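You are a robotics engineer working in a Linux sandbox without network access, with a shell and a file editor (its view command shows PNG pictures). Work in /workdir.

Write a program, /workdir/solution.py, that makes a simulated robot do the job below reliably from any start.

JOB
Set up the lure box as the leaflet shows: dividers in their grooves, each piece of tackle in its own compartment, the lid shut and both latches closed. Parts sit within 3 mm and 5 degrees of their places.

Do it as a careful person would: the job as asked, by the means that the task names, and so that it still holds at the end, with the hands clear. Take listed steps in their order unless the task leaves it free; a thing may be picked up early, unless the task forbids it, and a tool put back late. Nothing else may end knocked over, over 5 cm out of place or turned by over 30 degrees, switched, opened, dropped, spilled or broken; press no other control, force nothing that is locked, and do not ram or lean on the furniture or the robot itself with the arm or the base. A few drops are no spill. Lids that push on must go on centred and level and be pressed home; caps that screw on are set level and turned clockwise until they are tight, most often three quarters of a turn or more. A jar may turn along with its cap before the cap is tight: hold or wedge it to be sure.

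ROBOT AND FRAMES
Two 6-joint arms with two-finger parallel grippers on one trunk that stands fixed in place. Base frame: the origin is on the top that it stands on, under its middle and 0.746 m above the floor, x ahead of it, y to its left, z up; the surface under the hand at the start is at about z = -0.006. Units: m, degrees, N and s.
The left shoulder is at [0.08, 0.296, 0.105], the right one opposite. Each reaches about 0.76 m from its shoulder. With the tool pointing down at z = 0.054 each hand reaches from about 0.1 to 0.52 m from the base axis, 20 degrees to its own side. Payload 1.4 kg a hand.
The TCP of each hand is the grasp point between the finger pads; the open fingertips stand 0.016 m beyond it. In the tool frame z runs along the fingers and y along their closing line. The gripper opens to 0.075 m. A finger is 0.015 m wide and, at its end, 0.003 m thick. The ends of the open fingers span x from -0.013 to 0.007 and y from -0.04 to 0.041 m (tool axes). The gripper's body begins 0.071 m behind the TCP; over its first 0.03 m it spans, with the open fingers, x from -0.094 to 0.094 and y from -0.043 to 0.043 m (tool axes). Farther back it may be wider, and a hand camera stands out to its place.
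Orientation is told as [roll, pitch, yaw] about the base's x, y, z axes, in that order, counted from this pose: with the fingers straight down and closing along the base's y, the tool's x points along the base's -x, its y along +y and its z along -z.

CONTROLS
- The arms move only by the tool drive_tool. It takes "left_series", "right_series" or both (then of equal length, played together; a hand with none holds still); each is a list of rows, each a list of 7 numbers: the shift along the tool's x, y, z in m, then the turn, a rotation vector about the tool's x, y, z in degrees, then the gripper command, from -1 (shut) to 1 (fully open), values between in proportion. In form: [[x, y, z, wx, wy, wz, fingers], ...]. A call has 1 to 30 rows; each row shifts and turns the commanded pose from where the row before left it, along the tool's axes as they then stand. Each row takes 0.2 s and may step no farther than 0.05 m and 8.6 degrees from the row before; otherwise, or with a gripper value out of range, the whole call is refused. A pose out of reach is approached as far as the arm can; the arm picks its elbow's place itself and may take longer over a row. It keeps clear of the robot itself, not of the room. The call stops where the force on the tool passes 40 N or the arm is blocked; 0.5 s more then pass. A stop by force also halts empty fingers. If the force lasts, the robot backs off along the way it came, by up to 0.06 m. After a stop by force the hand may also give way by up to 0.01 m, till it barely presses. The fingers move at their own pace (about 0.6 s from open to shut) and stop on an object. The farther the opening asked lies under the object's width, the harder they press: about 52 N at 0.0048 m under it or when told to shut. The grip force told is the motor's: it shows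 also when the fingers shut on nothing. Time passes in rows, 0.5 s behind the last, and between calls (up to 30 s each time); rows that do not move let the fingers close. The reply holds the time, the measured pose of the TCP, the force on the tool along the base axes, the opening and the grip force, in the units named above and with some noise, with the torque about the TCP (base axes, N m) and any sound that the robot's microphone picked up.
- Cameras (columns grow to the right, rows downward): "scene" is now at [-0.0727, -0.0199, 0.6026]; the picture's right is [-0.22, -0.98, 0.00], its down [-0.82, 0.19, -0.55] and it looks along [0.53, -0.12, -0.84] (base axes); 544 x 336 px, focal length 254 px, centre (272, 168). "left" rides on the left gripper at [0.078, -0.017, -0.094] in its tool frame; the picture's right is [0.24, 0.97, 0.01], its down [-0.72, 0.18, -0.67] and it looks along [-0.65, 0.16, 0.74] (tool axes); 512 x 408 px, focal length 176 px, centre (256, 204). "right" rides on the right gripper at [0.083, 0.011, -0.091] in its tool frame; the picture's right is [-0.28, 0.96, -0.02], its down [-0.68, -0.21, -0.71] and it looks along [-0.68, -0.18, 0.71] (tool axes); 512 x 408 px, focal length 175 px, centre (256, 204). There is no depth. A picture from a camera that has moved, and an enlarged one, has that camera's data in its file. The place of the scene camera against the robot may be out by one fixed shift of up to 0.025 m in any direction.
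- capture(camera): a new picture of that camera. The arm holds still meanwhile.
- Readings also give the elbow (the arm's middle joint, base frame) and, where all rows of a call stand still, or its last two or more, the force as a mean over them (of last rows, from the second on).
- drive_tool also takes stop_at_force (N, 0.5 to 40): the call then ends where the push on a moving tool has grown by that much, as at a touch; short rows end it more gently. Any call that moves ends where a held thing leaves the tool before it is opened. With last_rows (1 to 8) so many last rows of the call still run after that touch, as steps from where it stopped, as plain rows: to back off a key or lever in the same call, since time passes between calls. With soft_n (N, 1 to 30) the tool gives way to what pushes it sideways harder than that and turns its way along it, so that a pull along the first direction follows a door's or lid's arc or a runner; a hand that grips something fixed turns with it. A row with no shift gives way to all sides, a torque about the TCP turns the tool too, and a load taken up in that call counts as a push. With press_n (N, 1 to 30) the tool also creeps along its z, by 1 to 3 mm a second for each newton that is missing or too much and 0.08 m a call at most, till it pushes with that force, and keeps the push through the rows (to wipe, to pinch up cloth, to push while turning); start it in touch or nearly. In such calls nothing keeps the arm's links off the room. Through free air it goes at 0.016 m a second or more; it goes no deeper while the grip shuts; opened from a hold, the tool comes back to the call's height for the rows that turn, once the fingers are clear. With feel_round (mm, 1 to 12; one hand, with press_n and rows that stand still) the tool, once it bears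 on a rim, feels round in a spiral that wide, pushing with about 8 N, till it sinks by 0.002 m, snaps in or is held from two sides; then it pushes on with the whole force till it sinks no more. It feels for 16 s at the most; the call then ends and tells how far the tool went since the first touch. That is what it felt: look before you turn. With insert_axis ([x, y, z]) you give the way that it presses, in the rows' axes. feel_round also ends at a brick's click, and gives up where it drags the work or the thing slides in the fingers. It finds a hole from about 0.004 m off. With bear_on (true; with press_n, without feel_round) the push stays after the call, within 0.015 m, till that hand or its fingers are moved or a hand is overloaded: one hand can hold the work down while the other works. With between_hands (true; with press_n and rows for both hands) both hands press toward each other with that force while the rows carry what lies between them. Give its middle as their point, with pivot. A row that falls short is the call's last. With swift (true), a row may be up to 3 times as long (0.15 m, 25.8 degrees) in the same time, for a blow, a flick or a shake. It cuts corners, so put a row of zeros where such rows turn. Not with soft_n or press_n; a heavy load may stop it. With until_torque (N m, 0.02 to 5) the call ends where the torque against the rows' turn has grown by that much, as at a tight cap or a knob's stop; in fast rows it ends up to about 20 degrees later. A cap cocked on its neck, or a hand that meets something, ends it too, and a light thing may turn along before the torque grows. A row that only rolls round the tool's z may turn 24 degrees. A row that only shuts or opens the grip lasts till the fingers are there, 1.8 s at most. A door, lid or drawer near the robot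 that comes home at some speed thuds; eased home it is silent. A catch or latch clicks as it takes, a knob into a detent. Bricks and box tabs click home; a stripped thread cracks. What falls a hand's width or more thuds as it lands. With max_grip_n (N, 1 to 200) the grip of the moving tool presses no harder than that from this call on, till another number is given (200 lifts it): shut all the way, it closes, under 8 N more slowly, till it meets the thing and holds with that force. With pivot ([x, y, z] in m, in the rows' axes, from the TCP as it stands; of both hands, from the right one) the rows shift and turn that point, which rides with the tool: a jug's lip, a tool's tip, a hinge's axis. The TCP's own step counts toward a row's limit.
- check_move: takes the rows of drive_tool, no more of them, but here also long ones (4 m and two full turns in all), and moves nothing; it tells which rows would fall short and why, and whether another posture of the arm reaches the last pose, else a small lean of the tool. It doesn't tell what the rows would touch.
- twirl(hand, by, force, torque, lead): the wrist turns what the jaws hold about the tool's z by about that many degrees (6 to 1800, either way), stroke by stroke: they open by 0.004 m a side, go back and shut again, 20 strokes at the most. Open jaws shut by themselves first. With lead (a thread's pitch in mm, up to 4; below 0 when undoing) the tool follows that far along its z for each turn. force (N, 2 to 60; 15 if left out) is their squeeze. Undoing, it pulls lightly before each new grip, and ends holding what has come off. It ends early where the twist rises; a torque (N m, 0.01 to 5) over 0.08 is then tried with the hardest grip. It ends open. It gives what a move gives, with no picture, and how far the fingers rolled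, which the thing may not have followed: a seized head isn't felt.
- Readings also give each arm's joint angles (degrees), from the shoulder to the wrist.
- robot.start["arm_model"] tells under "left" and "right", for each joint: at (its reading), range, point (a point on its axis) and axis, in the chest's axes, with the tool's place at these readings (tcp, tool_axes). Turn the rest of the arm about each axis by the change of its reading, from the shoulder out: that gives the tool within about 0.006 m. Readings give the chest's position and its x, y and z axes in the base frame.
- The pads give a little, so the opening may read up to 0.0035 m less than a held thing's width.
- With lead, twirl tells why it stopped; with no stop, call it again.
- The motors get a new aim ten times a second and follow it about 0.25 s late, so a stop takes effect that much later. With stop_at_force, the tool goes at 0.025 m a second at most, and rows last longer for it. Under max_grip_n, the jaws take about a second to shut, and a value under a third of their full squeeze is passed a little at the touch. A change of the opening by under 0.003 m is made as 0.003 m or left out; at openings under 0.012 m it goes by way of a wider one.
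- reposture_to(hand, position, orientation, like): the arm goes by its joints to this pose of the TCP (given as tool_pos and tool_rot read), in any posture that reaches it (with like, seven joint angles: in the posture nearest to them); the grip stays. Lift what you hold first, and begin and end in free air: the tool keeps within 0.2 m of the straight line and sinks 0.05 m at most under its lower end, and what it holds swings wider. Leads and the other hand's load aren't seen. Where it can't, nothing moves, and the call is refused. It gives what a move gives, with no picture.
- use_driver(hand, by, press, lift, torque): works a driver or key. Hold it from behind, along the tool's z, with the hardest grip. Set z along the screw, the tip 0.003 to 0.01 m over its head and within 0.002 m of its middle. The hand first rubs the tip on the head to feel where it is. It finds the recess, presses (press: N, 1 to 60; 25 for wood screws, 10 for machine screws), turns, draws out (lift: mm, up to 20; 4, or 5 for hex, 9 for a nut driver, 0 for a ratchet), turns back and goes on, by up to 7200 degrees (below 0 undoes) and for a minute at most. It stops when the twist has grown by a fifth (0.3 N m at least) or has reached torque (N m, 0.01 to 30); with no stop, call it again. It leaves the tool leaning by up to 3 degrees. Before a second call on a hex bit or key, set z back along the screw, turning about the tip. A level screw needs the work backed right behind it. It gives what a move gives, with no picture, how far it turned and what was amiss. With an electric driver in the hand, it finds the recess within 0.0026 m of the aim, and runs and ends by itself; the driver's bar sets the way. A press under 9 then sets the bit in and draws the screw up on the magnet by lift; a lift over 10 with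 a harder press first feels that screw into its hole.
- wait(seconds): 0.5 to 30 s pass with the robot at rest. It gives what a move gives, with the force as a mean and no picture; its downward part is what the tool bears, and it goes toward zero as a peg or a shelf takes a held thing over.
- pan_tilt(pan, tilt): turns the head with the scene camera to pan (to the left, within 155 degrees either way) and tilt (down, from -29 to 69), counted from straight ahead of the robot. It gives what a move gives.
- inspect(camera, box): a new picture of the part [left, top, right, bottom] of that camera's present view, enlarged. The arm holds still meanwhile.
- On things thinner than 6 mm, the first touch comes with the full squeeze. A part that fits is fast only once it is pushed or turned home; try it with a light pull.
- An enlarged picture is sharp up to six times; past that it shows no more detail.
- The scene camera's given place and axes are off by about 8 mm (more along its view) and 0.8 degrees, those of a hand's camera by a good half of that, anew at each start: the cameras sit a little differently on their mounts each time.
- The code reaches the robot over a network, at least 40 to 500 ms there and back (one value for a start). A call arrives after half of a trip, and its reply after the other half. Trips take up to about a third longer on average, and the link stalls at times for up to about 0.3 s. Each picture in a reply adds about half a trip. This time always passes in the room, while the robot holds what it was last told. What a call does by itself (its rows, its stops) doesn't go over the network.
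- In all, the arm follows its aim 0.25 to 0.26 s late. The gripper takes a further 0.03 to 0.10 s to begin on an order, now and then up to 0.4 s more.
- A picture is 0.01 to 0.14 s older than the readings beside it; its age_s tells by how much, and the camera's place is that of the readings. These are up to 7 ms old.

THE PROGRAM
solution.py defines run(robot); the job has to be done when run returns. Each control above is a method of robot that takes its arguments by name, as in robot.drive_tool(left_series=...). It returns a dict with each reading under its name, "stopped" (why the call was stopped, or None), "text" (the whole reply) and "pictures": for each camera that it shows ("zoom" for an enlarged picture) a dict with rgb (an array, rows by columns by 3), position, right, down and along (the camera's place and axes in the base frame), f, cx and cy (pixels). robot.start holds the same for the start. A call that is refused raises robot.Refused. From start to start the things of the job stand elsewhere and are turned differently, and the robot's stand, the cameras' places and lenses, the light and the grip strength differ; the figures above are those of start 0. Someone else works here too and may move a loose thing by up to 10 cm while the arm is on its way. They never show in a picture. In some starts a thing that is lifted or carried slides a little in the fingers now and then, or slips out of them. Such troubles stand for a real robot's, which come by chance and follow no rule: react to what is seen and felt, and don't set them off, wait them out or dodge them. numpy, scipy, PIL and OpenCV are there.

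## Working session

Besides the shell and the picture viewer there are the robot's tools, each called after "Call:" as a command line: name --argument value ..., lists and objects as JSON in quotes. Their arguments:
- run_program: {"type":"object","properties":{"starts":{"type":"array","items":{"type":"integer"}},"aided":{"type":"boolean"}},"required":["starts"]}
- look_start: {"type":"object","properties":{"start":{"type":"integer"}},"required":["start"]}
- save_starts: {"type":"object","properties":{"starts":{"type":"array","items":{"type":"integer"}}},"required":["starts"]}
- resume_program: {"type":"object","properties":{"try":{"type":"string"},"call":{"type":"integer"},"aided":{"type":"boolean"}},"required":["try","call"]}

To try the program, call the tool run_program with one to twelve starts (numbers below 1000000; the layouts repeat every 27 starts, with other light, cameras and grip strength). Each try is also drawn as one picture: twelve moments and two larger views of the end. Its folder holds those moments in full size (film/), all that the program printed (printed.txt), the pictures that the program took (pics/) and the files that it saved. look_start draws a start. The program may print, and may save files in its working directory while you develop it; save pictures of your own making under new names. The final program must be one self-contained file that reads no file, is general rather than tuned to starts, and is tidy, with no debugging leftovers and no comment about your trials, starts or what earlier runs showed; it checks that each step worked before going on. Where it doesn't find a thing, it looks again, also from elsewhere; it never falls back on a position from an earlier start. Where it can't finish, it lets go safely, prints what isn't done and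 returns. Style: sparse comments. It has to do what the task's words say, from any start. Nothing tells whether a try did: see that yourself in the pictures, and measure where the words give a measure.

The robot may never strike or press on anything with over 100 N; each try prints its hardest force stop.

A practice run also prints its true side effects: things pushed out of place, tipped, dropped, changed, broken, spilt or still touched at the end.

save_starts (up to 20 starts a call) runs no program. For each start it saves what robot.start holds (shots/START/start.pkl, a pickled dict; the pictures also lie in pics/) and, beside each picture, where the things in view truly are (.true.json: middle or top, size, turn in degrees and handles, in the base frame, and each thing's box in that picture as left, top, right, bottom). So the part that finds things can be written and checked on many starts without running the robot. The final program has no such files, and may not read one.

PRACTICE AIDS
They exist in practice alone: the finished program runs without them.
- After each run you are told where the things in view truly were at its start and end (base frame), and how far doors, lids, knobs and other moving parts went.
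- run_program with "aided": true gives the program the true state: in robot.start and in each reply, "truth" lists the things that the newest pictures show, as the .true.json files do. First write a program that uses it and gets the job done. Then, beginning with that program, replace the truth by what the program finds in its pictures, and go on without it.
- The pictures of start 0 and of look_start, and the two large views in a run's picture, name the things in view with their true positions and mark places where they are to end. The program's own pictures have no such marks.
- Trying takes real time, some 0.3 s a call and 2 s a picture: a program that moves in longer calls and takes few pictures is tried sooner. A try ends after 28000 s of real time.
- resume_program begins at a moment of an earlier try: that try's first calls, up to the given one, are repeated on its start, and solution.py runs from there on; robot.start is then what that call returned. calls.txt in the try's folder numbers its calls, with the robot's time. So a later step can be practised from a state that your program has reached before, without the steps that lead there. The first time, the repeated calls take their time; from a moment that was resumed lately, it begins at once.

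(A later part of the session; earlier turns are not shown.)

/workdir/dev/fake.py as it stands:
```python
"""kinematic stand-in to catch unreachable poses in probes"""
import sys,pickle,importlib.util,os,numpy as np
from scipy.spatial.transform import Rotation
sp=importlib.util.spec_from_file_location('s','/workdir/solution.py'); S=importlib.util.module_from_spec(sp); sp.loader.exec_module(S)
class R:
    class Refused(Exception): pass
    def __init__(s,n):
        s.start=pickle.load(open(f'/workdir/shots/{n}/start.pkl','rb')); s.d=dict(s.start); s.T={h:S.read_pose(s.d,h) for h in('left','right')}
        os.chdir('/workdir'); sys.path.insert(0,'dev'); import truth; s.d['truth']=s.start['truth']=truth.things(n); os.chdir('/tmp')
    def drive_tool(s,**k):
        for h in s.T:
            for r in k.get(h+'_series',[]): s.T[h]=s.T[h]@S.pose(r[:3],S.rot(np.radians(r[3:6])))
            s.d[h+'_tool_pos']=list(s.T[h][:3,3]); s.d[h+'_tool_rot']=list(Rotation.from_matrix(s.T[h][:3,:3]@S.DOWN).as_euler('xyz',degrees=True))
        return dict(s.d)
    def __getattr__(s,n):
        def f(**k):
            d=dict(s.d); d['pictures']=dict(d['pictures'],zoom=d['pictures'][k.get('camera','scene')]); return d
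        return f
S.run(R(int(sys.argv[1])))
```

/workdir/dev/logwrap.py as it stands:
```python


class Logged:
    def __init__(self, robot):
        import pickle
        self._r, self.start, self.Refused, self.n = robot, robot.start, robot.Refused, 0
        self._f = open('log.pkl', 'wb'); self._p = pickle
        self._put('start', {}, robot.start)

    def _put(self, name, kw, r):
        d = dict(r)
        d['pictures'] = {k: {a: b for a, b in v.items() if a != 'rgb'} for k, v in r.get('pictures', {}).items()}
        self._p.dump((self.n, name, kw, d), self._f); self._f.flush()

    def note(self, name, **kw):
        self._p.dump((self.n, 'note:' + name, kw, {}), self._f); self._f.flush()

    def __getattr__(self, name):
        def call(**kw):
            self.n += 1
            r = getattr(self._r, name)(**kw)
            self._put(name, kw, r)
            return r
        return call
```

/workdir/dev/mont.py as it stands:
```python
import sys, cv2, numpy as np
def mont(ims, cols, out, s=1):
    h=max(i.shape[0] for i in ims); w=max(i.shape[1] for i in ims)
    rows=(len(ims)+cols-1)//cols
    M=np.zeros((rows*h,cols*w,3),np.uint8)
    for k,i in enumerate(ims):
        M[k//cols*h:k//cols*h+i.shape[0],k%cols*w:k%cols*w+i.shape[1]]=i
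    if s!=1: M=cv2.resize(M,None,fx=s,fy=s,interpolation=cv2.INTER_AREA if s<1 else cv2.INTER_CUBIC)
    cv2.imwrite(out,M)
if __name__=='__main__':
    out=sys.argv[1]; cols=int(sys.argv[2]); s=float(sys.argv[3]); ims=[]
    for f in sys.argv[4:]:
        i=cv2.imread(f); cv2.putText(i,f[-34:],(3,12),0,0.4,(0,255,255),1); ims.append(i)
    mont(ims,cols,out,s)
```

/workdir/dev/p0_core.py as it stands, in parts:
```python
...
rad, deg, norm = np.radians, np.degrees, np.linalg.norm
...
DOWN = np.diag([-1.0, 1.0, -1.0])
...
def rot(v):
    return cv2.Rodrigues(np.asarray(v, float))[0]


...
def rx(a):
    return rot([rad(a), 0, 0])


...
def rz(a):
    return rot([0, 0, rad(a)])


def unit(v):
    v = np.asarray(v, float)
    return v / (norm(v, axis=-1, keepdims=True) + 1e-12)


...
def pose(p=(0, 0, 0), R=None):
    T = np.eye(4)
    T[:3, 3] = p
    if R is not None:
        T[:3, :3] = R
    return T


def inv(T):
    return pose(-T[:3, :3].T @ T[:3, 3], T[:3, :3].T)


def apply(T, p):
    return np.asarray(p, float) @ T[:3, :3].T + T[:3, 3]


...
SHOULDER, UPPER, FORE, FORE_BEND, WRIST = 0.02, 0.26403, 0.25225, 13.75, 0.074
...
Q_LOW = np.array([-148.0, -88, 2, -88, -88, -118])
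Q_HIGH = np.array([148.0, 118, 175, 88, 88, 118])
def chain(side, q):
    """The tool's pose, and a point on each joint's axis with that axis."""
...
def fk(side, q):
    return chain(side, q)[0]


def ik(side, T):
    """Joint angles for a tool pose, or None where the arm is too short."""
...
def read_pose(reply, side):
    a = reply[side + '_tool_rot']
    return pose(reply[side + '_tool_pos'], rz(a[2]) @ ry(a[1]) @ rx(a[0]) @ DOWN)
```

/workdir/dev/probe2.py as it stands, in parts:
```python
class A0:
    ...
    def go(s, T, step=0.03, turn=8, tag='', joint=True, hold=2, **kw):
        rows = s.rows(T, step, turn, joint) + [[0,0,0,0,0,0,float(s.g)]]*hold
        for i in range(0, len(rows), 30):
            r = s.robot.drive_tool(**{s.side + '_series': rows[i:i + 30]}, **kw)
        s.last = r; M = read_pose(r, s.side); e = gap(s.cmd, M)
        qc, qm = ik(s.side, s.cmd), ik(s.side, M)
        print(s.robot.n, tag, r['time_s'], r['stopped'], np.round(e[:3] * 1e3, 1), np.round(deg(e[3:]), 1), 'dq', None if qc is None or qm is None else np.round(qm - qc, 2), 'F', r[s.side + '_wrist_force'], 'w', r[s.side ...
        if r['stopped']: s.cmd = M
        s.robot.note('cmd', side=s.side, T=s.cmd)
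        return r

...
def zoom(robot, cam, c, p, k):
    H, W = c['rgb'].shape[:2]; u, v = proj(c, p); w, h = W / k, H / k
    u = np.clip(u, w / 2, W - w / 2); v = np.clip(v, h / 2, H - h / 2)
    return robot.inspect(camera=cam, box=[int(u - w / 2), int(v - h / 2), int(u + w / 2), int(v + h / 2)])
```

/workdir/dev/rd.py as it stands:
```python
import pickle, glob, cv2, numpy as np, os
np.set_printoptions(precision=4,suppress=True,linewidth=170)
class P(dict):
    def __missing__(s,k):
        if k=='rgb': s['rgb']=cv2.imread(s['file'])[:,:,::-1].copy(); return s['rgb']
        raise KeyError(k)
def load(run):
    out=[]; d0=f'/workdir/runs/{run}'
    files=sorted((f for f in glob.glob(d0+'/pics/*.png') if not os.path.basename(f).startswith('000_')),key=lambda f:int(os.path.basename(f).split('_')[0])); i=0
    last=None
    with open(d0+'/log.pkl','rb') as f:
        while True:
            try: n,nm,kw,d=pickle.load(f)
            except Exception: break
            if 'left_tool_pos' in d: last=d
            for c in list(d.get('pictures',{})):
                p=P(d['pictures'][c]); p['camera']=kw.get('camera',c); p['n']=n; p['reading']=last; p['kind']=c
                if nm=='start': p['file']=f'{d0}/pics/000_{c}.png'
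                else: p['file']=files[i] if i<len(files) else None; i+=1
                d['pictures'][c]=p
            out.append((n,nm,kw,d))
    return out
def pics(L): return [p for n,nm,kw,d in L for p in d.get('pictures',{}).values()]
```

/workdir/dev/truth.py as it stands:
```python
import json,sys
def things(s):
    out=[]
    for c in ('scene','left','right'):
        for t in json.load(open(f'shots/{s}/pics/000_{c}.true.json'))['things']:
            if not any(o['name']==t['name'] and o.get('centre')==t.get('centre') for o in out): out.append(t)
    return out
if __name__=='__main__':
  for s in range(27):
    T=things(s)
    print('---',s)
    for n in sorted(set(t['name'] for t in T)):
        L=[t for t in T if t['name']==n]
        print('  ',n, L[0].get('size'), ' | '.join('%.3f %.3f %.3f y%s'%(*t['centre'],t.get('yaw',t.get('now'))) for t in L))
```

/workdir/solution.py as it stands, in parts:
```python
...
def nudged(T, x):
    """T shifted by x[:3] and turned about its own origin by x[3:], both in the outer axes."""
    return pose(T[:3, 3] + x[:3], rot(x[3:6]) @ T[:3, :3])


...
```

View /workdir/pics/m0.png

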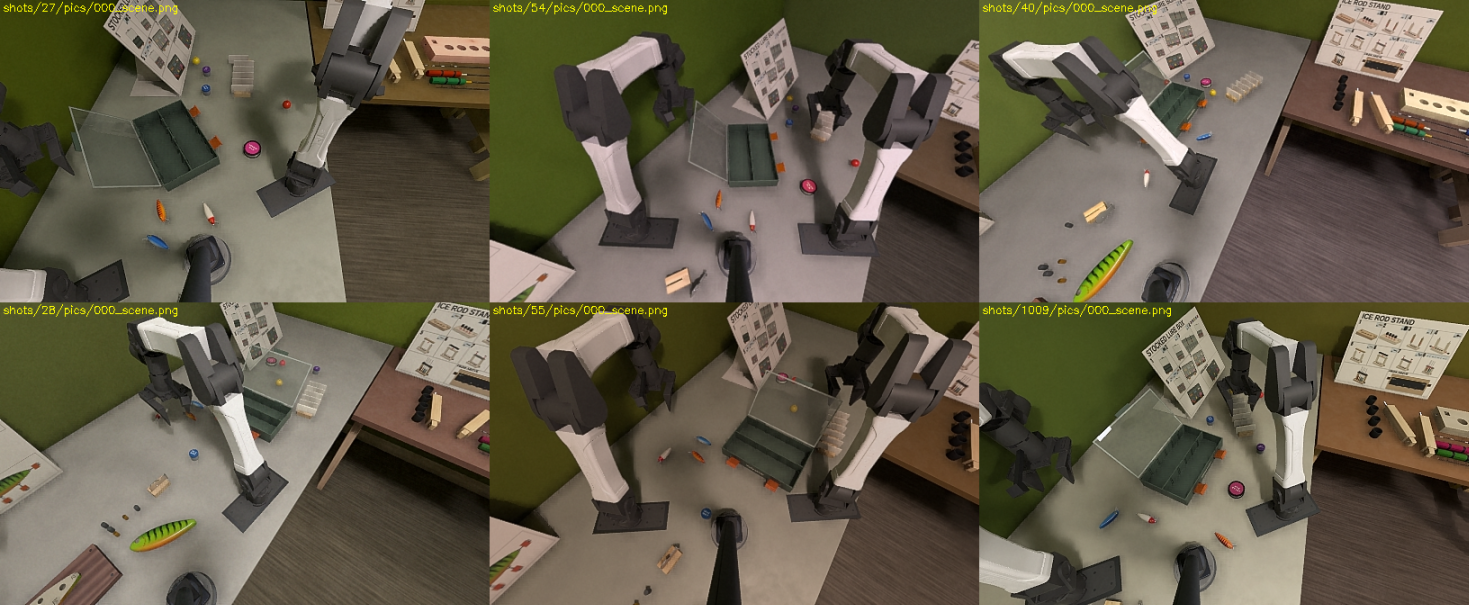

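View /workdir/pics/a.png

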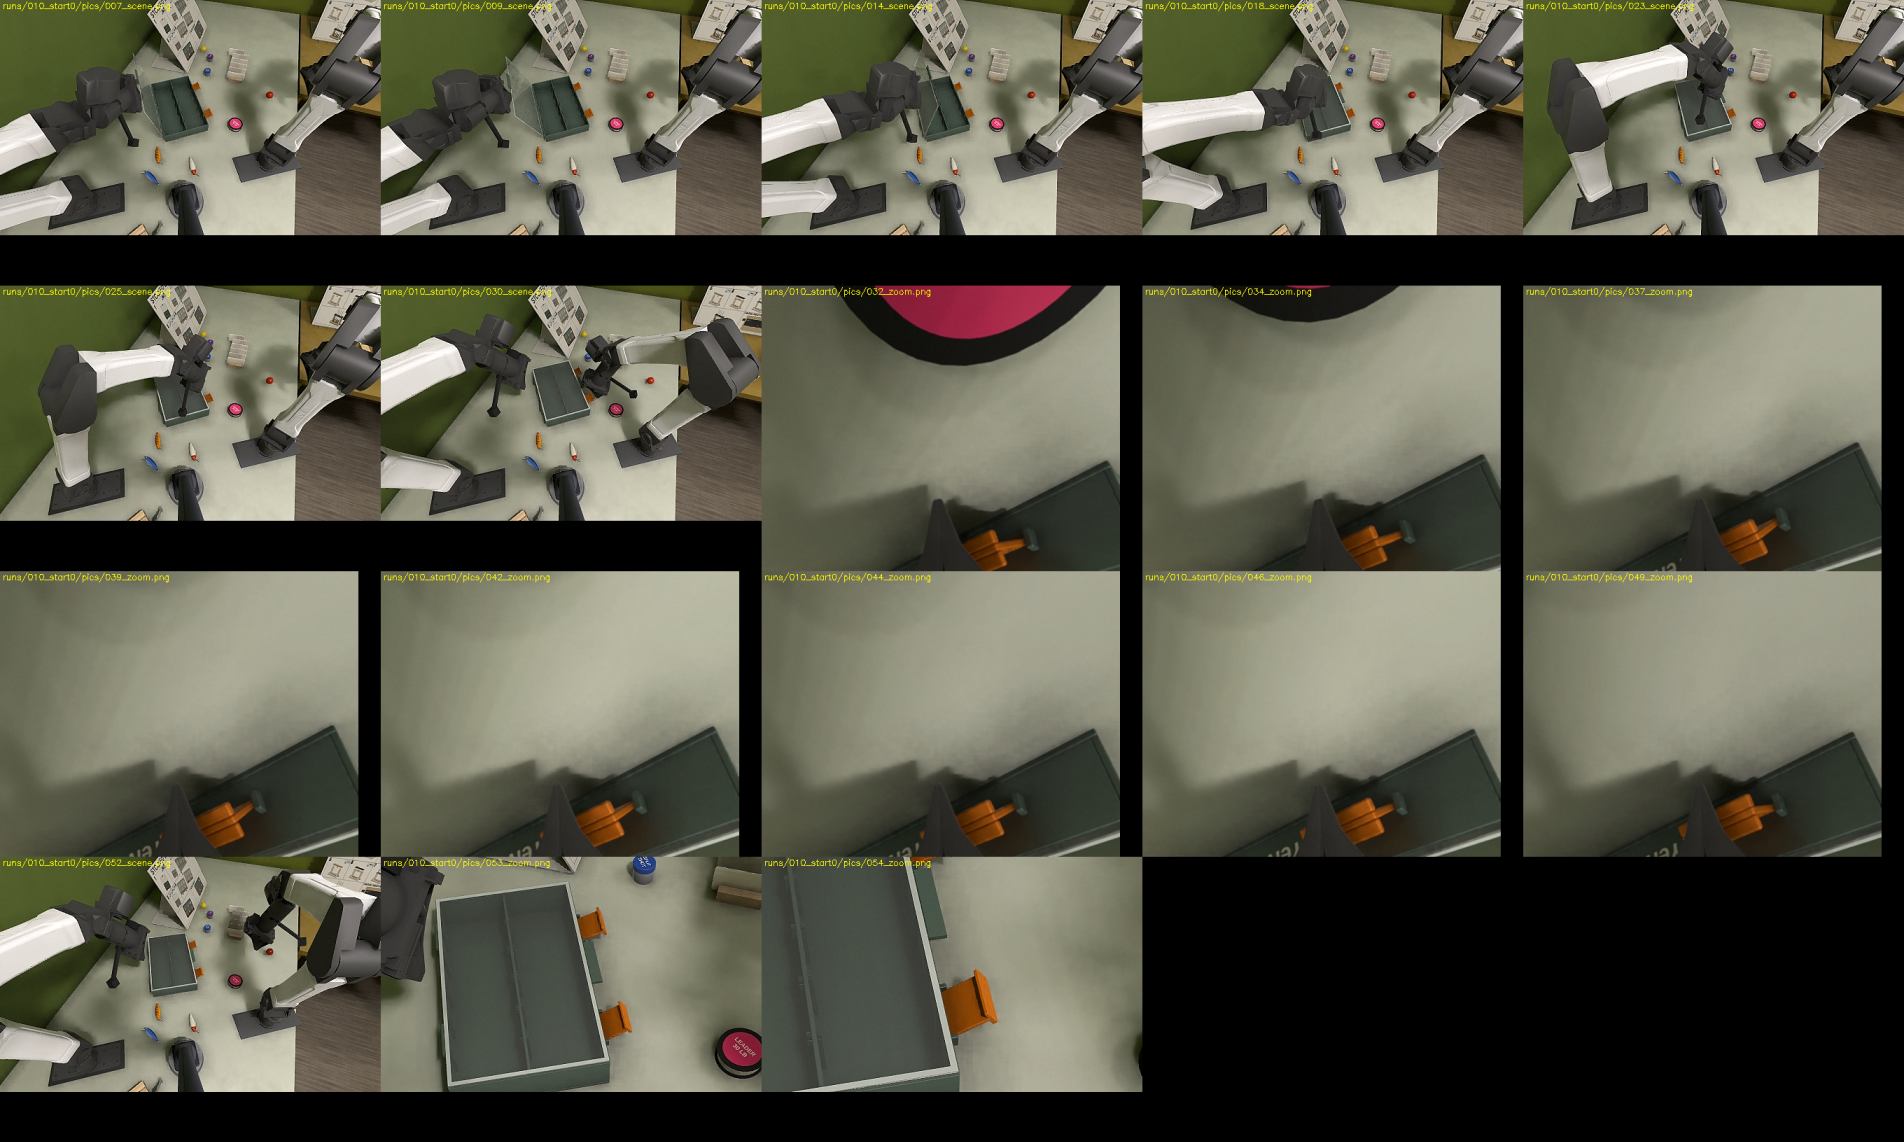

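```bash
cd /workdir; cat > dev/p1_body.py <<'E'

# ---------------------------------------------------------------- the robot's body, as balls (x, y, z, radius)

OPEN, TIP = 0.075, 0.006


def beads(a, b, n):
    return np.linspace(np.array(a, float), np.array(b, float), n)


def finger_balls():
    """One finger, its pad in the plane y = 0: a triangle that thickens towards the hand."""
    out = []
    for d in (0.002, 0.007, 0.013, 0.02, 0.027, 0.034, 0.042, 0.051, 0.061):
        r = 0.0015 + 0.125 * d + 0.1 * max(0.0, d - 0.04)
        lo, hi = -0.005 - 0.87 * d + r, 0.0055 - r
        out.append(beads([lo, r, TIP - d, r], [hi, r, TIP - d, r], 3 + int(d / 0.012)))
    return np.vstack(out)


FINGER = finger_balls()
PALM = np.array([[x, y, -0.083, 0.02] for x in (-0.081, -0.056, -0.032, -0.007) for y in (-0.028, 0, 0.028)])
BARREL = beads([-0.044, 0, -0.115, 0.032], [-0.044, 0, -0.19, 0.032], 4)


def moved(T, balls):
    return np.c_[apply(T, balls[:, :3]), balls[:, 3]]


def hand_parts(side, width):
    one = FINGER + [0, width / 2, 0, 0]
    heel = beads([-0.088, width / 2 + 0.012, -0.066, 0.013], [-0.005, width / 2 + 0.012, -0.066, 0.013], 6)
    eye = [0.09, 0.016 if side == 'right' else -0.016, -0.107]
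    stalk = np.vstack([beads([0, 0, -0.125, 0.012], eye + [0.012], 5), eye + [0.024]])
    flip = [1, -1, 1, 1]
    return [one, one * flip, heel, heel * flip, PALM, BARREL, stalk]


def body_parts(side, q, width):
    """The arm's convex parts: first the hand's seven, then wrist, forearm and upper arm."""
    T, (_, shoulder, elbow, wrist, knuckle, _), axes = chain(side, q)
    crook = elbow + 0.06 * rot(rad(FORE_BEND - 90) * -axes[1] * -1 - rad(2 * FORE_BEND) * 0 * axes[1]) @ unit(wrist - elbow)
    joint = np.array([[*wrist, 0.045], [*knuckle, 0.04], [*(knuckle - 0.06 * axes[4]), 0.042]])
    return [moved(T, b) for b in hand_parts(side, width)] + [
        joint, beads([*crook, 0.05], [*wrist, 0.036], 7), beads([*shoulder, 0.042], [*elbow, 0.048], 7)]


def block(T, lo, hi):
    """An obstacle: the span from lo to hi in the frame T."""
    lo, hi = np.array(lo, float), np.array(hi, float)
    return T @ pose((lo + hi) / 2), (hi - lo) / 2


def corners(b):
    return apply(b[0], b[1] * np.array([[i, j, k] for i in (-1, 1) for j in (-1, 1) for k in (-1, 1)]))


def clearance(balls, blocks):
    """The least distance from any ball to any block."""
    if not len(blocks):
        return 1.0
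    T, half = np.array([b[0] for b in blocks]), np.array([b[1] for b in blocks])
    d = np.abs((balls[None, :, :3] - T[:, None, :3, 3]) @ T[:, :3, :3]) - half[:, None]
    out = np.maximum(d, 0)
    return float((np.sqrt((out * out).sum(2)) + np.minimum(d.max(2), 0) - balls[:, 3]).min())

E
sed -i 's/    crook = .*/    crook = elbow + 0.06 * rot(rad(FORE_BEND - 90) * axes[1]) @ unit(wrist - elbow)/' dev/p1_body.py
cat > dev/r3.py <<'E'

def run(robot):
    np.set_printoptions(suppress=True, linewidth=200)
    robot = Logged(robot); R = A0(robot, 'right'); L = A0(robot, 'left')
    t=[t for t in robot.start['truth'] if t['name']=='lure box'][0]
    B = pose([*t['centre'][:2],t['foot_top_z'][0]], rz(t['yaw']))
    obs=[block(B,[-2,-2,-1],[2,2,0.05]), block(B@pose([0,0.089,0.045],rx(-130)),[-.135,-.195,0],[.135,0,0.005]), block(pose(),[-.05,-.05,0],[.05,.05,.7])]
    def cap(n): return robot.capture(camera=n)['pictures'][n]
    L.go(fk('left',[0,-20,100,70,0,0]))
    q=np.array([ik('right',R.cmd)[0],-20,100,60,0,0.]); R.go(fk('right',q))
    q=np.array([-70,-20,100,60,0,0.]); R.go(fk('right',q))
    c=cap('scene'); zoom(robot,'scene',c,apply(B,[0,0,0.02]),3)
    rng=np.random.default_rng(1); n=0
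    def free(a,b): return all(clearance(np.vstack(body_parts('right',a+(b-a)*s,0.075)[:-1]),obs)>0.025 for s in np.linspace(0,1,15))
    az=deg(np.arctan2(B[1,3]+.3,B[0,3]-.06)); q=np.array([az,-20,100,60,0,0.]); R.go(fk('right',q))
    for it in range(200000):
        Rm=rot([*rng.normal(0,0.25,2),0])@rz(rng.uniform(-180,180))@DOWN
        look=unit(Rm@[-0.45,0,0.89]); aim=apply(B,[rng.uniform(-.07,.07),rng.uniform(-.06,.03),0.04])
        cam=aim-look*rng.uniform(0.17,0.28); T=pose(cam-Rm@[0.082,0.016,-0.093],Rm)
        q1=ik('right',T)
        if q1 is None or (q1<Q_LOW+4).any() or (q1>Q_HIGH-4).any(): continue
        l=apply(inv(B),apply(T,[-0.03,0,-0.08]))
        if abs(l[0])>0.13 and np.hypot(*(T[:2,3]-[.06,-.3]))>0.3: continue
        if not free(q,q1): continue
        q=q1; R.g=-1 if n%2 else (1,0,-0.5)[n//2%3]; R.go(T,step=0.045,turn=8.5,hold=3); c=cap('right'); n+=1
        if n<=6:
            M=read_pose(R.last,'right'); w=R.last['right_gripper_width']
            for s in ((-1,1) if w>0.03 else (0,)): zoom(robot,'right',c,apply(M,[0,s*w/2,0]),6)
        if n>=32: break
E
cat dev/p0_core.py dev/p1_body.py dev/logwrap.py dev/probe2.py dev/r3.py | sed 's/^        print(s.robot.n, tag/        if r["stopped"]: print(s.robot.n, tag/' > solution.py; for s in 0 3 17 21; do python3 dev/fake.py $s 2>&1 | tail -1; done
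```

```text
(no output)
```

Call:
run_program --starts '[0,3,17,21]' --aided true

```text
start 0: the program ran to its end; ended at 135 s after 79 calls; force stops 0; side effects: none; picture: runs/011_start0/film.png
truly, at the start (base frame, m): lure box middle [0.358, -0.045, 0.017], turned 4.0 degrees; divider middle [0.463, -0.333, 0.02], turned -30.0 degrees; divider middle [0.492, -0.35, 0.02], turned -30.0 degrees; divider middle [0.522, -0.367, 0.02], turned -30.0 degrees; divider middle [0.551, -0.384, 0.02], turned -30.0 degrees; divider middle [0.581, -0.401, 0.02], turned -30.0 degrees; divider middle [0.621, -0.397, 0.02], turned -29.0 degrees; round bobber middle [0.33, -0.441, 0.011], turned -35.0 degrees; split shot tub middle [0.531, -0.217, 0.008], turned -176.0 degrees; round bobber middle [0.707, -0.245, 0.011], turned 85.0 degrees; swivel tub middle [0.627, -0.259, 0.008], turned 138.0 degrees; leader spool middle [0.226, -0.245, 0.003], turned -155.0 degrees; small crankbait middle [0.168, 0.064, 0.003], turned -3.0 degrees; small crankbait middle [0.096, 0.1, 0.003], turned -145.0 degrees; small crankbait middle [0.101, -0.046, 0.003], turned 1.0 degrees; lure box lid middle [0.348, 0.101, 0.105], turned to 130.0 degrees (shut 0.0, open 130.0)
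truly, at the end (base frame, m): lure box middle [0.358, -0.045, 0.017], turned 4.0 degrees; divider middle [0.463, -0.333, 0.02], turned -30.0 degrees; divider middle [0.492, -0.35, 0.02], turned -30.0 degrees; divider middle [0.522, -0.367, 0.02], turned -30.0 degrees; divider middle [0.551, -0.384, 0.02], turned -30.0 degrees; divider middle [0.581, -0.401, 0.02], turned -30.0 degrees; divider middle [0.621, -0.397, 0.02], turned -29.0 degrees; split shot tub middle [0.531, -0.217, 0.008], turned -176.0 degrees; swivel tub middle [0.627, -0.259, 0.008], turned 138.0 degrees; leader spool middle [0.226, -0.245, 0.003], turned -155.0 degrees; small crankbait middle [0.168, 0.064, 0.003], turned -3.0 degrees; small crankbait middle [0.096, 0.1, 0.003], turned -145.0 degrees; small crankbait middle [0.101, -0.046, 0.003], turned 1.0 degrees; right lure box latch middle [0.44, -0.142, 0.022], turned to 70.0 degrees (shut 0.0, open 70.0); left lure box latch middle [0.291, -0.153, 0.022], turned to 70.0 degrees (shut 0.0, open 70.0); lure box lid middle [0.348, 0.101, 0.105], turned to 130.0 degrees (shut 0.0, open 130.0)
truly, parts that move: lure box lid turns from 0 (shut) to 130 (open) degrees: 130 at the start, 130 to 130 on the way, 130 at the end; left lure box latch turns from 0 (shut) to 70 (open) degrees: 70 at the start, 70 to 70 on the way, 70 at the end; right lure box latch turns from 0 (shut) to 70 (open) degrees: 70 at the start, 70 to 70 on the way, 70 at the end

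start 3: the program ran to its end; ended at 137 s after 78 calls; force stops 0; side effects: none; picture: runs/011_start3/film.png
truly, at the start (base frame, m): lure box middle [0.283, -0.231, 0.016], turned -51.0 degrees; divider middle [0.448, -0.416, 0.019], turned -81.0 degrees; divider middle [0.453, -0.449, 0.019], turned -81.0 degrees; divider middle [0.458, -0.483, 0.019], turned -81.0 degrees; divider middle [0.464, -0.516, 0.019], turned -81.0 degrees; divider middle [0.469, -0.55, 0.019], turned -81.0 degrees; divider middle [0.474, -0.584, 0.019], turned -81.0 degrees; round bobber middle [0.392, -0.639, 0.01], turned -142.0 degrees; split shot tub middle [0.552, -0.3, 0.007], turned -69.0 degrees; round bobber middle [0.341, -0.504, 0.01], turned 103.0 degrees; swivel tub middle [0.536, -0.37, 0.007], turned -95.0 degrees; leader spool middle [0.205, -0.414, 0.002], turned -63.0 degrees; small crankbait middle [0.207, 0.116, 0.002], turned 14.0 degrees; small crankbait middle [-0.014, -0.222, 0.002], turned 146.0 degrees; small crankbait middle [0.097, -0.08, 0.002], turned -163.0 degrees; right lure box latch middle [0.25, -0.354, 0.021], turned to 70.0 degrees (shut 0.0, open 70.0)
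truly, at the end (base frame, m): lure box middle [0.283, -0.231, 0.016], turned -51.0 degrees; divider middle [0.448, -0.416, 0.019], turned -81.0 degrees; divider middle [0.453, -0.449, 0.019], turned -81.0 degrees; divider middle [0.458, -0.483, 0.019], turned -81.0 degrees; divider middle [0.464, -0.516, 0.019], turned -81.0 degrees; divider middle [0.469, -0.55, 0.019], turned -81.0 degrees; divider middle [0.474, -0.584, 0.019], turned -81.0 degrees; split shot tub middle [0.552, -0.3, 0.007], turned -69.0 degrees; round bobber middle [0.341, -0.504, 0.01], turned 103.0 degrees; swivel tub middle [0.536, -0.37, 0.007], turned -95.0 degrees; leader spool middle [0.205, -0.414, 0.002], turned -63.0 degrees; small crankbait middle [0.207, 0.116, 0.002], turned 14.0 degrees; small crankbait middle [-0.014, -0.222, 0.002], turned 146.0 degrees; small crankbait middle [0.097, -0.08, 0.002], turned -163.0 degrees; right lure box latch middle [0.25, -0.354, 0.021], turned to 70.0 degrees (shut 0.0, open 70.0); left lure box latch middle [0.157, -0.236, 0.021], turned to 70.0 degrees (shut 0.0, open 70.0)
truly, parts that move: right lure box latch turns from 0 (shut) to 70 (open) degrees: 70 at the start, 70 to 70 on the way, 70 at the end; lure box lid turns from 0 (shut) to 130 (open) degrees: 130 at the start, 130 to 130 on the way, 130 at the end; left lure box latch turns from 0 (shut) to 70 (open) degrees: 70 at the start, 70 to 70 on the way, 70 at the end

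start 17: the program ran to its end; ended at 120 s after 78 calls; force stops 0; side effects: none; picture: runs/011_start17/film.png
truly, at the start (base frame, m): lure box middle [0.326, -0.075, 0.022], turned -80.0 degrees; divider middle [0.294, -0.276, 0.025], turned -104.0 degrees; divider middle [0.286, -0.309, 0.025], turned -104.0 degrees; divider middle [0.278, -0.342, 0.025], turned -104.0 degrees; divider middle [0.27, -0.375, 0.025], turned -104.0 degrees; divider middle [0.262, -0.408, 0.025], turned -104.0 degrees; divider middle [0.253, -0.441, 0.025], turned -104.0 degrees; round bobber middle [0.149, -0.153, 0.016], turned -111.0 degrees; split shot tub middle [0.425, -0.26, 0.013], turned -154.0 degrees; round bobber middle [0.364, -0.327, 0.016], turned -123.0 degrees; swivel tub middle [0.184, 0.229, 0.013], turned 167.0 degrees; leader spool middle [0.384, -0.436, 0.008], turned -96.0 degrees; small crankbait middle [0.367, 0.153, 0.008], turned -80.0 degrees; small crankbait middle [0.283, 0.227, 0.008], turned -163.0 degrees; small crankbait middle [0.139, 0.103, 0.008], turned 41.0 degrees; divider block middle [0.274, -0.358, 0.008], turned -104.0 degrees
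truly, at the end (base frame, m): lure box middle [0.326, -0.075, 0.022], turned -80.0 degrees; divider middle [0.294, -0.276, 0.025], turned -104.0 degrees; divider middle [0.286, -0.309, 0.025], turned -104.0 degrees; divider middle [0.278, -0.342, 0.025], turned -104.0 degrees; divider middle [0.27, -0.375, 0.025], turned -104.0 degrees; divider middle [0.262, -0.408, 0.025], turned -104.0 degrees; divider middle [0.253, -0.441, 0.025], turned -104.0 degrees; round bobber middle [0.149, -0.153, 0.016], turned -111.0 degrees; split shot tub middle [0.425, -0.26, 0.013], turned -154.0 degrees; round bobber middle [0.364, -0.327, 0.016], turned -123.0 degrees; swivel tub middle [0.184, 0.229, 0.013], turned 167.0 degrees; leader spool middle [0.384, -0.436, 0.008], turned -96.0 degrees; small crankbait middle [0.367, 0.153, 0.008], turned -80.0 degrees; small crankbait middle [0.283, 0.227, 0.008], turned -163.0 degrees; small crankbait middle [0.139, 0.103, 0.008], turned 41.0 degrees; right lure box latch middle [0.238, -0.166, 0.028], turned to 70.0 degrees (shut 0.0, open 70.0)
truly, parts that move: right lure box latch turns from 0 (shut) to 70 (open) degrees: 70 at the start, 70 to 70 on the way, 70 at the end; left lure box latch turns from 0 (shut) to 70 (open) degrees: 70 at the start, 70 to 70 on the way, 70 at the end; lure box lid turns from 0 (shut) to 130 (open) degrees: 130 at the start, 130 to 130 on the way, 130 at the end

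start 21: the program ran to its end; ended at 130 s after 78 calls; force stops 0; side effects: none; picture: runs/011_start21/film.png
truly, at the start (base frame, m): lure box middle [0.294, -0.147, 0.015], turned -54.0 degrees; divider middle [0.252, -0.384, 0.018], turned -54.0 degrees; divider middle [0.272, -0.411, 0.018], turned -54.0 degrees; divider middle [0.292, -0.439, 0.018], turned -54.0 degrees; divider middle [0.312, -0.467, 0.018], turned -54.0 degrees; divider middle [0.331, -0.494, 0.018], turned -54.0 degrees; divider middle [0.351, -0.522, 0.018], turned -54.0 degrees; round bobber middle [0.441, -0.255, 0.01], turned 104.0 degrees; split shot tub middle [0.478, -0.527, 0.007], turned -98.0 degrees; round bobber middle [0.202, -0.338, 0.01], turned -139.0 degrees; swivel tub middle [0.468, -0.41, 0.007], turned 105.0 degrees; leader spool middle [0.146, -0.208, 0.002], turned 175.0 degrees; small crankbait middle [0.336, 0.04, 0.002], turned -35.0 degrees; small crankbait middle [0.146, 0.035, 0.002], turned -51.0 degrees; small crankbait middle [0.064, 0.126, 0.002], turned -43.0 degrees; divider block middle [0.301, -0.452, 0.002], turned -54.0 degrees
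truly, at the end (base frame, m): lure box middle [0.294, -0.147, 0.015], turned -54.0 degrees; divider middle [0.252, -0.384, 0.018], turned -54.0 degrees; divider middle [0.272, -0.411, 0.018], turned -54.0 degrees; divider middle [0.312, -0.467, 0.018], turned -54.0 degrees; divider middle [0.331, -0.494, 0.018], turned -54.0 degrees; divider middle [0.351, -0.522, 0.018], turned -54.0 degrees; round bobber middle [0.441, -0.255, 0.01], turned 104.0 degrees; round bobber middle [0.202, -0.338, 0.01], turned -139.0 degrees; swivel tub middle [0.468, -0.41, 0.007], turned 105.0 degrees; leader spool middle [0.146, -0.208, 0.002], turned 175.0 degrees; small crankbait middle [0.336, 0.04, 0.002], turned -35.0 degrees; small crankbait middle [0.146, 0.035, 0.002], turned -51.0 degrees; small crankbait middle [0.064, 0.126, 0.002], turned -43.0 degrees; lure box lid middle [0.412, -0.06, 0.104], turned to 130.0 degrees (shut 0.0, open 130.0); right lure box latch middle [0.256, -0.268, 0.021], turned to 70.0 degrees (shut 0.0, open 70.0); left lure box latch middle [0.167, -0.148, 0.021], turned to 70.0 degrees (shut 0.0, open 70.0)
truly, parts that move: lure box lid turns from 0 (shut) to 130 (open) degrees: 130 at the start, 130 to 130 on the way, 130 at the end; left lure box latch turns from 0 (shut) to 70 (open) degrees: 70 at the start, 70 to 70 on the way, 70 at the end; right lure box latch turns from 0 (shut) to 70 (open) degrees: 70 at the start, 70 to 70 on the way, 70 at the end
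```

```bash
cd /workdir
cat > dev/p2_see.py <<'E'

# ---------------------------------------------------------------- pictures and edge fitting

def camera_pose(pic):
    U, _, V = np.linalg.svd(np.array([pic['right'], pic['down'], pic['along']]).T)
    return pose(pic['position'], U @ V)


def sample(image, uv):
    uv = np.asarray(uv, np.float32)
    flat = uv.reshape(-1, 2)
    n = len(flat)
    grid = np.resize(flat, (n // 1024 + 1, 1024, 2)) if n > 1024 else np.resize(flat, (1, n + 1, 2))
    out = cv2.remap(image, grid, None, cv2.INTER_LINEAR, borderMode=cv2.BORDER_REPLICATE)
    return out.reshape(-1, *image.shape[2:])[:n].reshape(uv.shape[:-1] + image.shape[2:])


class View:
    """A picture, the best guess of its camera's pose, and a mask of what hides the scene."""

    def __init__(self, pic, T):
        self.rgb = np.asarray(pic['rgb'], np.float32)
        self.grey = cv2.cvtColor(self.rgb, cv2.COLOR_RGB2GRAY)
        self.f, self.c, self.T = pic['f'], np.array([pic['cx'], pic['cy']]) - 0.5, T
        self.size = np.array(self.grey.shape[::-1])
        self.hidden = np.zeros(self.grey.shape, np.uint8)

    def pixels(self, C):
        return self.c + self.f * C[..., :2] / np.maximum(C[..., 2:], 1e-3)

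    def project(self, P):
        return self.pixels(apply(inv(self.T), P))

    def rays(self, uv):
        xy = (np.asarray(uv, float) - self.c) / self.f
        return unit(np.concatenate([xy, np.ones_like(xy[..., :1])], -1)) @ self.T[:3, :3].T

    def on_level(self, uv, z):
        d = self.rays(uv)
        return self.T[:3, 3] + d * (z - self.T[2, 3]) / np.minimum(d[..., 2:], -1e-3)

    def inside(self, uv, margin=0):
        return ((uv >= margin) & (uv <= self.size - 1 - margin)).all(-1)

    def shows(self, uv, margin=0):
        return self.inside(uv, margin) & (sample(self.hidden, uv) == 0)

    def paint(self, mask, points, grow=0.0):
        """Fills the outline of a convex solid given by points or balls."""
        points = np.asarray(points, float)
        C = apply(inv(self.T), points[:, :3])
        radius = grow + (points[:, 3] if points.shape[1] > 3 else np.zeros(len(C)))
        if radius.any():
            C = (C[:, None] + radius[:, None, None] * STAR).reshape(-1, 3)
        front = C[:, 2] > 0.01
        if not front.any():
            return mask
        if not front.all():
            a, b = C[front][::max(1, front.sum() // 24), None], C[~front][None, ::max(1, (~front).sum() // 24)]
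            cut = a + (b - a) * (a[..., 2:] - 0.01) / (a[..., 2:] - b[..., 2:])
            C = np.vstack([C[front], cut.reshape(-1, 3)])
        hull = cv2.convexHull(np.clip(self.pixels(C), -3e4, 3e4).astype(np.float32))
        return cv2.fillConvexPoly(mask, np.round(hull).astype(np.int32), 255)

    def hide(self, points, grow=0.0):
        self.paint(self.hidden, points, grow)


STAR = unit([[i, j, k] for i in (-1, 0, 1) for j in (-1, 0, 1) for k in (-1, 0, 1) if i or j or k])


def outline_pixels(view, C, N):
    """Pixels and picture normals of outline points C whose surface normals are N (camera axes)."""
    return view.pixels(C), unit(N[..., :2])


def find_edges(view, image, uv, normal, reach, least):
    """Along each normal, the offset at which the image rises most steeply, and whether it does."""
    steps = np.arange(-reach - 3, reach + 3.01, 0.5)
    along = normal[:, ::-1] * [1, -1]
    line = uv[:, None] + steps[:, None] * normal[:, None]
    profile = sum(sample(image, line + k * along[:, None]) for k in (-1.5, 0, 1.5)) / 3
    slope = ndimage.gaussian_filter1d(profile, 1.8, axis=1, order=1, mode='nearest') * 2
    peak = np.zeros_like(slope)
    middle = slope[:, 5:-5]
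    peak[:, 5:-5] = middle * (middle >= slope[:, 4:-6]) * (middle > slope[:, 6:-4])
    k = np.clip((peak * (1 - 0.5 * (steps / (reach + 3)) ** 2)).argmax(1), 1, len(steps) - 2)
    i = np.arange(len(k))
    a, b, c = slope[i, k - 1], slope[i, k], slope[i, k + 1]
    offset = steps[k] + 0.25 * np.clip((a - c) / np.minimum(a - 2 * b + c, -1e-9), -1, 1)
    return offset, (peak[i, k] > least) & view.shows(uv + offset[:, None] * normal, 2)


def descend(residual, x, sigma, centre=None, rounds=4, soft=None):
    """Least squares with a Gaussian prior; residuals beyond soft count less. Returns x and its covariance."""
    x, sigma = np.array(x, float), np.asarray(sigma, float)
    centre = np.zeros_like(x) if centre is None else centre
    for _ in range(rounds):
        r = residual(x)
        J = np.array([(residual(x + d) - r) / 1e-4 for d in np.diag(sigma * 1e-4)]).T
        w = np.ones_like(r) if soft is None else 1 / (1 + (r / soft) ** 2) ** 2
        cov = np.linalg.inv(J.T @ (J * w[:, None]) + np.eye(len(x)))
        x -= sigma * (cov @ (J.T @ (w * r) + (x - centre) / sigma))
    return x, cov * np.outer(sigma, sigma)


class Trace:
    """One outline in one view. place(x) is the model's pose in the camera; outline(eye) gives its points and normals."""

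    def __init__(self, view, image, least, place, outline):
        self.view, self.image, self.least, self.place, self.outline = view, image, least, place, outline

    def points(self, x):
        M = self.place(x)
        P, N = self.outline(inv(M)[:3, 3])
        C = apply(M, P)
        uv, normal = outline_pixels(self.view, C, N @ M[:3, :3].T)
        keep = (C[:, 2] > 0.02) & self.view.shows(uv, 3)
        return P[keep], uv[keep], normal[keep], C[keep, 2]

    def match(self, x, reach):
        P, uv, normal, depth = self.points(x)
        self.tried = len(P)
        self.scale = self.view.f / np.median(depth) if len(P) else 1.0
        offset, good = find_edges(self.view, self.image, uv, normal, max(1.5, reach * self.scale), self.least)
        self.P, self.normal, self.uv = P[good], normal[good], (uv + offset[:, None] * normal)[good]
        self.noise = np.hypot(0.35, 0.00015 * self.scale)

    def residual(self, x):
        return ((self.view.pixels(apply(self.place(x), self.P)) - self.uv) * self.normal).sum(1) / self.noise


def fit(traces, sigma, reach, x=None):
    """Draws outlines onto the edges within reach (m). Returns x, its covariance and the share that fits."""
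    x = np.zeros(len(sigma)) if x is None else x
    for k in (1, 0.6, 0.35, 0.2, 0.1):
        for t in traces:
            t.match(x, max(reach * k, 0.0008))
        soft = np.concatenate([np.full(len(t.P), max(2.5, 0.7 * reach * k * t.scale / t.noise)) for t in traces])
        x, cov = descend(lambda y: np.concatenate([t.residual(y) for t in traces]), x, sigma, rounds=3, soft=soft)
    hits = sum((np.abs(t.residual(x)) < 2.5).sum() for t in traces)
    return x, cov, hits / max(12, sum(t.tried for t in traces))


def search(trace, sigma, spread, tries=400):
    """A coarse start for fit: the x at which the image rises across most of the outline."""
    rng = np.random.default_rng(0)
    sigma = np.asarray(sigma, float)
    best = np.zeros((1, len(sigma)))
    for k in (1.0, 0.5, 0.25, 0.12):
        P, _, normal, depth = trace.points(best[0])
        if len(P) < 8:
            break
        d = max(1.5, spread * k * trace.view.f / np.median(depth))
        image = cv2.GaussianBlur(trace.image, (0, 0), d / 2)
        X = np.vstack([best, best[rng.integers(len(best), size=tries)] + rng.normal(size=(tries, len(sigma))) * sigma * k])
        uv = trace.view.pixels(np.array([apply(trace.place(x), P) for x in X]))
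        rise = np.tanh((sample(image, uv + d * normal) - sample(image, uv - d * normal)) / (15 * trace.least))
        score = np.where(trace.view.shows(uv), rise, 0.3).mean(1) - 0.002 * ((X / sigma) ** 2).sum(1)
        best = X[np.argsort(-score)[:8]]
    return best[0]


def block_outline(lo, hi, eye, step, bevel=0.0):
    """Points and normals along the silhouette of a block with rounded edges."""
    lo, hi = np.array(lo, float) + bevel, np.array(hi, float) - bevel
    P, N = [np.zeros((0, 3))], [np.zeros((0, 3))]
    for a, b, c in ((0, 1, 2), (1, 2, 0), (2, 0, 1)):
        for sb in (-1, 1):
            for sc in (-1, 1):
                vb, vc = (hi if sb > 0 else lo)[b], (hi if sc > 0 else lo)[c]
                n = int((hi[a] - lo[a]) / step + 0.5)
                if n and ((eye[b] - vb) * sb > 0) != ((eye[c] - vc) * sc > 0):
                    p, normal = np.zeros((n, 3)), np.zeros(3)
                    p[:, a], p[:, b], p[:, c] = lo[a] + (np.arange(n) + 0.5) / n * (hi[a] - lo[a]), vb, vc
                    normal[b], normal[c] = eye[c] - vc, vb - eye[b]
                    normal = unit(normal) * np.sign(normal[b] * sb + normal[c] * sc)
                    P.append(p + bevel * normal)
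                    N.append(np.tile(normal, (n, 1)))
    return np.vstack(P), np.vstack(N)


def behind(P, eye, blocks):
    """Which points have one of the blocks between them and the eye."""
    hit = np.zeros(len(P), bool)
    for T, half in blocks:
        I = inv(T)
        e = apply(I, eye)
        d = apply(I, P) - e + 1e-12
        a, b = (-half - e) / d, (half - e) / d
        near, far = np.minimum(a, b).max(1), np.maximum(a, b).min(1)
        hit |= (near < far) & (near < 1) & (far > 0)
    return hit

E
cat > dev/lib.py <<'E'
import glob,sys
sys.path.insert(0,'/workdir/dev')
from rd import *
from mont import mont
import truth
exec(compile(''.join(open(f).read() for f in sorted(glob.glob('/workdir/dev/p[0-9]*_*.py'))),'parts','exec'))
E
cat > dev/c1.py <<'E'
from lib import *
import pickle
dims=np.array([0.135,0.085,0.045])
def outline(eye):
    P,N=block_outline([-dims[0],-dims[1],0],dims,eye,0.005,0.0006)
    ob=[block(pose(),[x-.022,-.122,.015],[x+.022,-.0855,.04]) for x in(-.075,.075)]
    far=eye+(P-eye)*1.5
    k=~behind(far,eye,ob)&~((P[:,1]>0.08)&(P[:,2]>0.04)&(np.abs(np.abs(P[:,0])-0.08)<0.03))
    return P[k],N[k]
out={}
for s in (0,3,17,21):
    L=load(f'011_start{s}'); t=[t for t in truth.things(s) if t['name']=='lure box'][0]
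    ax=[t2['axis'] for _,_,_,d in L for t2 in d.get('truth',[]) if t2['name']=='lure box lid'][0]
    B=pose([*t['centre'][:2],t['foot_top_z'][0]],rz(t['yaw']))@pose([0,0.002,0])
    ims=[];out[s]=[]
    for p in pics(L):
        if p['kind']!='right' or p['n']==0: continue
        v=View(p,camera_pose(p)); T=read_pose(p['reading'],'right'); w=p['reading']['right_gripper_width']
        for b in hand_parts('right',w)[:6]: v.hide(moved(T,b),0.008)
        X=inv(T)@v.T
        tr=Trace(v,v.grey,4,lambda x: inv(nudged(T,x)@X)@B,outline)
        sg=[.008]*3+[.07]*3
        x=search(tr,sg,0.012); x,cov,sh=fit([tr],sg,0.004,x)
        out[s].append(dict(n=p['n'],T=T,C=v.T,M=tr.place(x),cov=cov,sh=sh,B=B,reading=p['reading'],P=tr.P,uv=tr.uv,normal=tr.normal,f=v.f,c=v.c,x=x))
        if s==0: print(s,p['n'],(x[:3]*1e3).round(1),deg(x[3:]).round(1),round(sh,2),tr.tried,ik('right',T).round(0))
        im=p['rgb'][:,:,::-1].copy(); im[v.hidden>0]=im[v.hidden>0]*0.8+(40,0,0)
        for u in tr.points(x)[1]: cv2.circle(im,tuple(np.round(u).astype(int)),1,(0,0,255),-1)
        cv2.putText(im,'%d %.2f'%(p['n'],sh),(5,400),0,0.8,(0,255,255),2); ims.append(im)
    mont(ims[:12],4,f'pics/c{s}.png',0.7)
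    print(s,np.round([o['sh'] for o in out[s]],2))
pickle.dump(out,open('dev/c1.pkl','wb'))
E
time python3 dev/c1.py
```

```text
0 8 [ 0.8 -1.   0.8] [-0.6  1.4 -1.1] 0.91 124 [42. -4. 99. 72. -1. 56.]
0 12 [-2.5 -2.9 -4.6] [-0.   0.1 -0.9] 0.94 133 [ 41.  15.  90.  67.  -8. -70.]
0 15 [-5.9 -4.6 -6.3] [-0.5 -0.7 -0.9] 0.87 97 [ 30.  15.  90.  70. -10.  74.]
0 19 [-1.5 -3.6 -2.6] [-0.4  0.7 -1.2] 1.0 85 [34. 15. 91. 68.  1. 54.]
0 22 [-0.4 -3.8 -5.8] [-0.1  0.4 -1. ] 0.92 101 [ 37.   5. 110.  39. -12. -58.]
0 25 [ 0.1 -3.6 -4.4] [-0.2  0.3 -1. ] 0.95 123 [ 41.  19.  87.  69.   2. -38.]
0 28 [-2.1 -3.4 -5.2] [ 0.3  0.2 -0.9] 0.83 110 [ 35.  24.  79.  69.  -1. -89.]
0 30 [-8.   0.1 -2.8] [-1.2  0.1 -0.7] 0.84 104 [ 34.   6. 100.  60.  -3.  -2.]
0 32 [-7.6  0.5  0.6] [-0.8  0.7 -0.7] 0.87 103 [ 31.  -1. 109.  65.  -2.  71.]
0 34 [-1.4 -5.  -4.3] [ 0.4  0.1 -1.3] 0.84 125 [ 49.  11.  84.  81.  13. -89.]
0 36 [-2.2 -1.9 -4.7] [ 0.2  0.4 -0.8] 0.95 105 [ 22.  14.  80.  82. -11. -23.]
0 38 [-2.9 -6.9 -3.8] [ 0.3  0.4 -1.2] 0.86 90 [ 37.  12.  96.  56.  -5. -10.]
0 40 [-1.6 -0.8 -3.5] [-0.3  0.2 -0.9] 1.0 115 [ 30.  15.  85.  77.  -7. -11.]
0 42 [13.1 -6.8 -5.2] [-0.3  3.7 -1. ] 0.69 122 [ 32.  27.  67.  79.  -8. 109.]
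0 44 [  7.1 -14.6  -2. ] [-0.1  2.2 -0.7] 0.79 63 [ 53.  18.  89.  66.  34. -31.]
0 46 [-3.4 -0.9 -2.4] [-0.6 -0.3 -1. ] 0.97 112 [ 31.  31.  69.  83. -19. -45.]
0 48 [-3.  -3.6 -3.5] [-0.5  0.1 -1.2] 0.9 126 [ 40.  15.  84.  75.  -0. -51.]
0 50 [-2.  -1.5 -4. ] [-0.   0.4 -1. ] 0.96 98 [ 21.  29.  65.  76. -24. -54.]
0 52 [-0.4 -2.4 -3.5] [-0.6  0.5 -1.2] 0.96 117 [ 36.  23.  76.  79.  -4. -53.]
0 54 [1.6 0.  0.2] [-0.2  2.1 -0.3] 0.91 89 [ 25.  24.  76.  79. -11.  48.]
0 56 [-3.9 -2.5 -4.4] [-0.4 -0.1 -1.2] 0.95 99 [ 42.  13.  83.  69.   9. -22.]
0 58 [-4.5 -1.3 -4.7] [-0.5  0.1 -0.7] 0.95 95 [ 40.   9. 100.  57.   5. -11.]
0 60 [-1.9 -2.7 -6.6] [-0.4 -0.5 -1. ] 0.81 111 [ 59.  -1. 101.  63.  21.  40.]
0 62 [-0.5 -6.2 -4.4] [0.7 0.9 0.7] 0.91 75 [ 52.  21.  86.  55.  21. -35.]
0 64 [-9.9 -0.2 -0.5] [-1.1  0.4 -0.7] 0.87 104 [38. 12. 93. 65. -4. 38.]
0 66 [-1.3 -3.8 -2.1] [-0.5  1.3 -0.6] 1.0 67 [44. 10. 89. 63. 11. 20.]
0 68 [-11.2  -1.9   1.1] [-1.4 -0.6 -0.9] 0.95 55 [36. 28. 66. 80. 10.  7.]
0 70 [-2.6 -1.1 -5.4] [-0.1  0.5 -0.9] 0.88 120 [ 25.  25.  79.  63. -22. -77.]
0 72 [ 1.4 -1.8 -1.2] [-0.1  1.7 -0.5] 1.0 80 [ 32. -19. 133.  33.   4. 106.]
0 75 [ 2.2 -4.5 -6.1] [ 0.4  0.1 -0.4] 0.82 105 [ 75. -25. 133.  46.  33. -96.]
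0 77 [ 5.2 -2.9  0.1] [-1.   2.4 -1.9] 0.69 121 [ 48.  24.  75.  80.  12. -39.]
0 79 [-0.8 -0.7 -3.9] [-0.4  0.7 -0.6] 0.95 108 [ 22.  28.  74.  73. -21. -53.]
0 [0.91 0.94 0.87 1.   0.92 0.95 0.83 0.84 0.87 0.84 0.95 0.86 1.   0.69 0.79 0.97 0.9  0.96 0.96 0.91 0.95 0.95 0.81 0.91 0.87 1.   0.95 0.88 1.   0.82 0.69 0.95]
3 [0.77 0.88 0.92 0.81 0.93 0.95 0.83 0.77 0.87 0.88 0.66 0.98 0.88 0.81 0.85 0.81 1.   0.5  0.9  0.94 0.73 0.92 0.86 0.89 0.77 0.75 0.82 0.84 0.78 0.94 0.84 0.91]
17 [0.89 0.79 0.84 0.61 0.96 0.75 0.91 0.84 0.83 0.8  0.83 0.82 0.76 0.71 0.67 0.81 0.88 0.99 0.71 0.86 0.8  0.88 0.83 0.77 0.81 0.87 0.8  0.85 0.88 0.83 0.74 0.76]
21 [0.94 0.87 0.86 0.74 0.9  0.9  0.99 0.62 0.87 0.96 0.86 0.93 0.67 0.72 0.72 0.84 0.79 1.   0.98 0.77 0.85 0.85 0.87 0.99 0.76 0.88 0.88 0.82 0.78 0.7  0.71 0.74]
real	0m8.933s
user	0m8.985s
sys	0m0.101s
```

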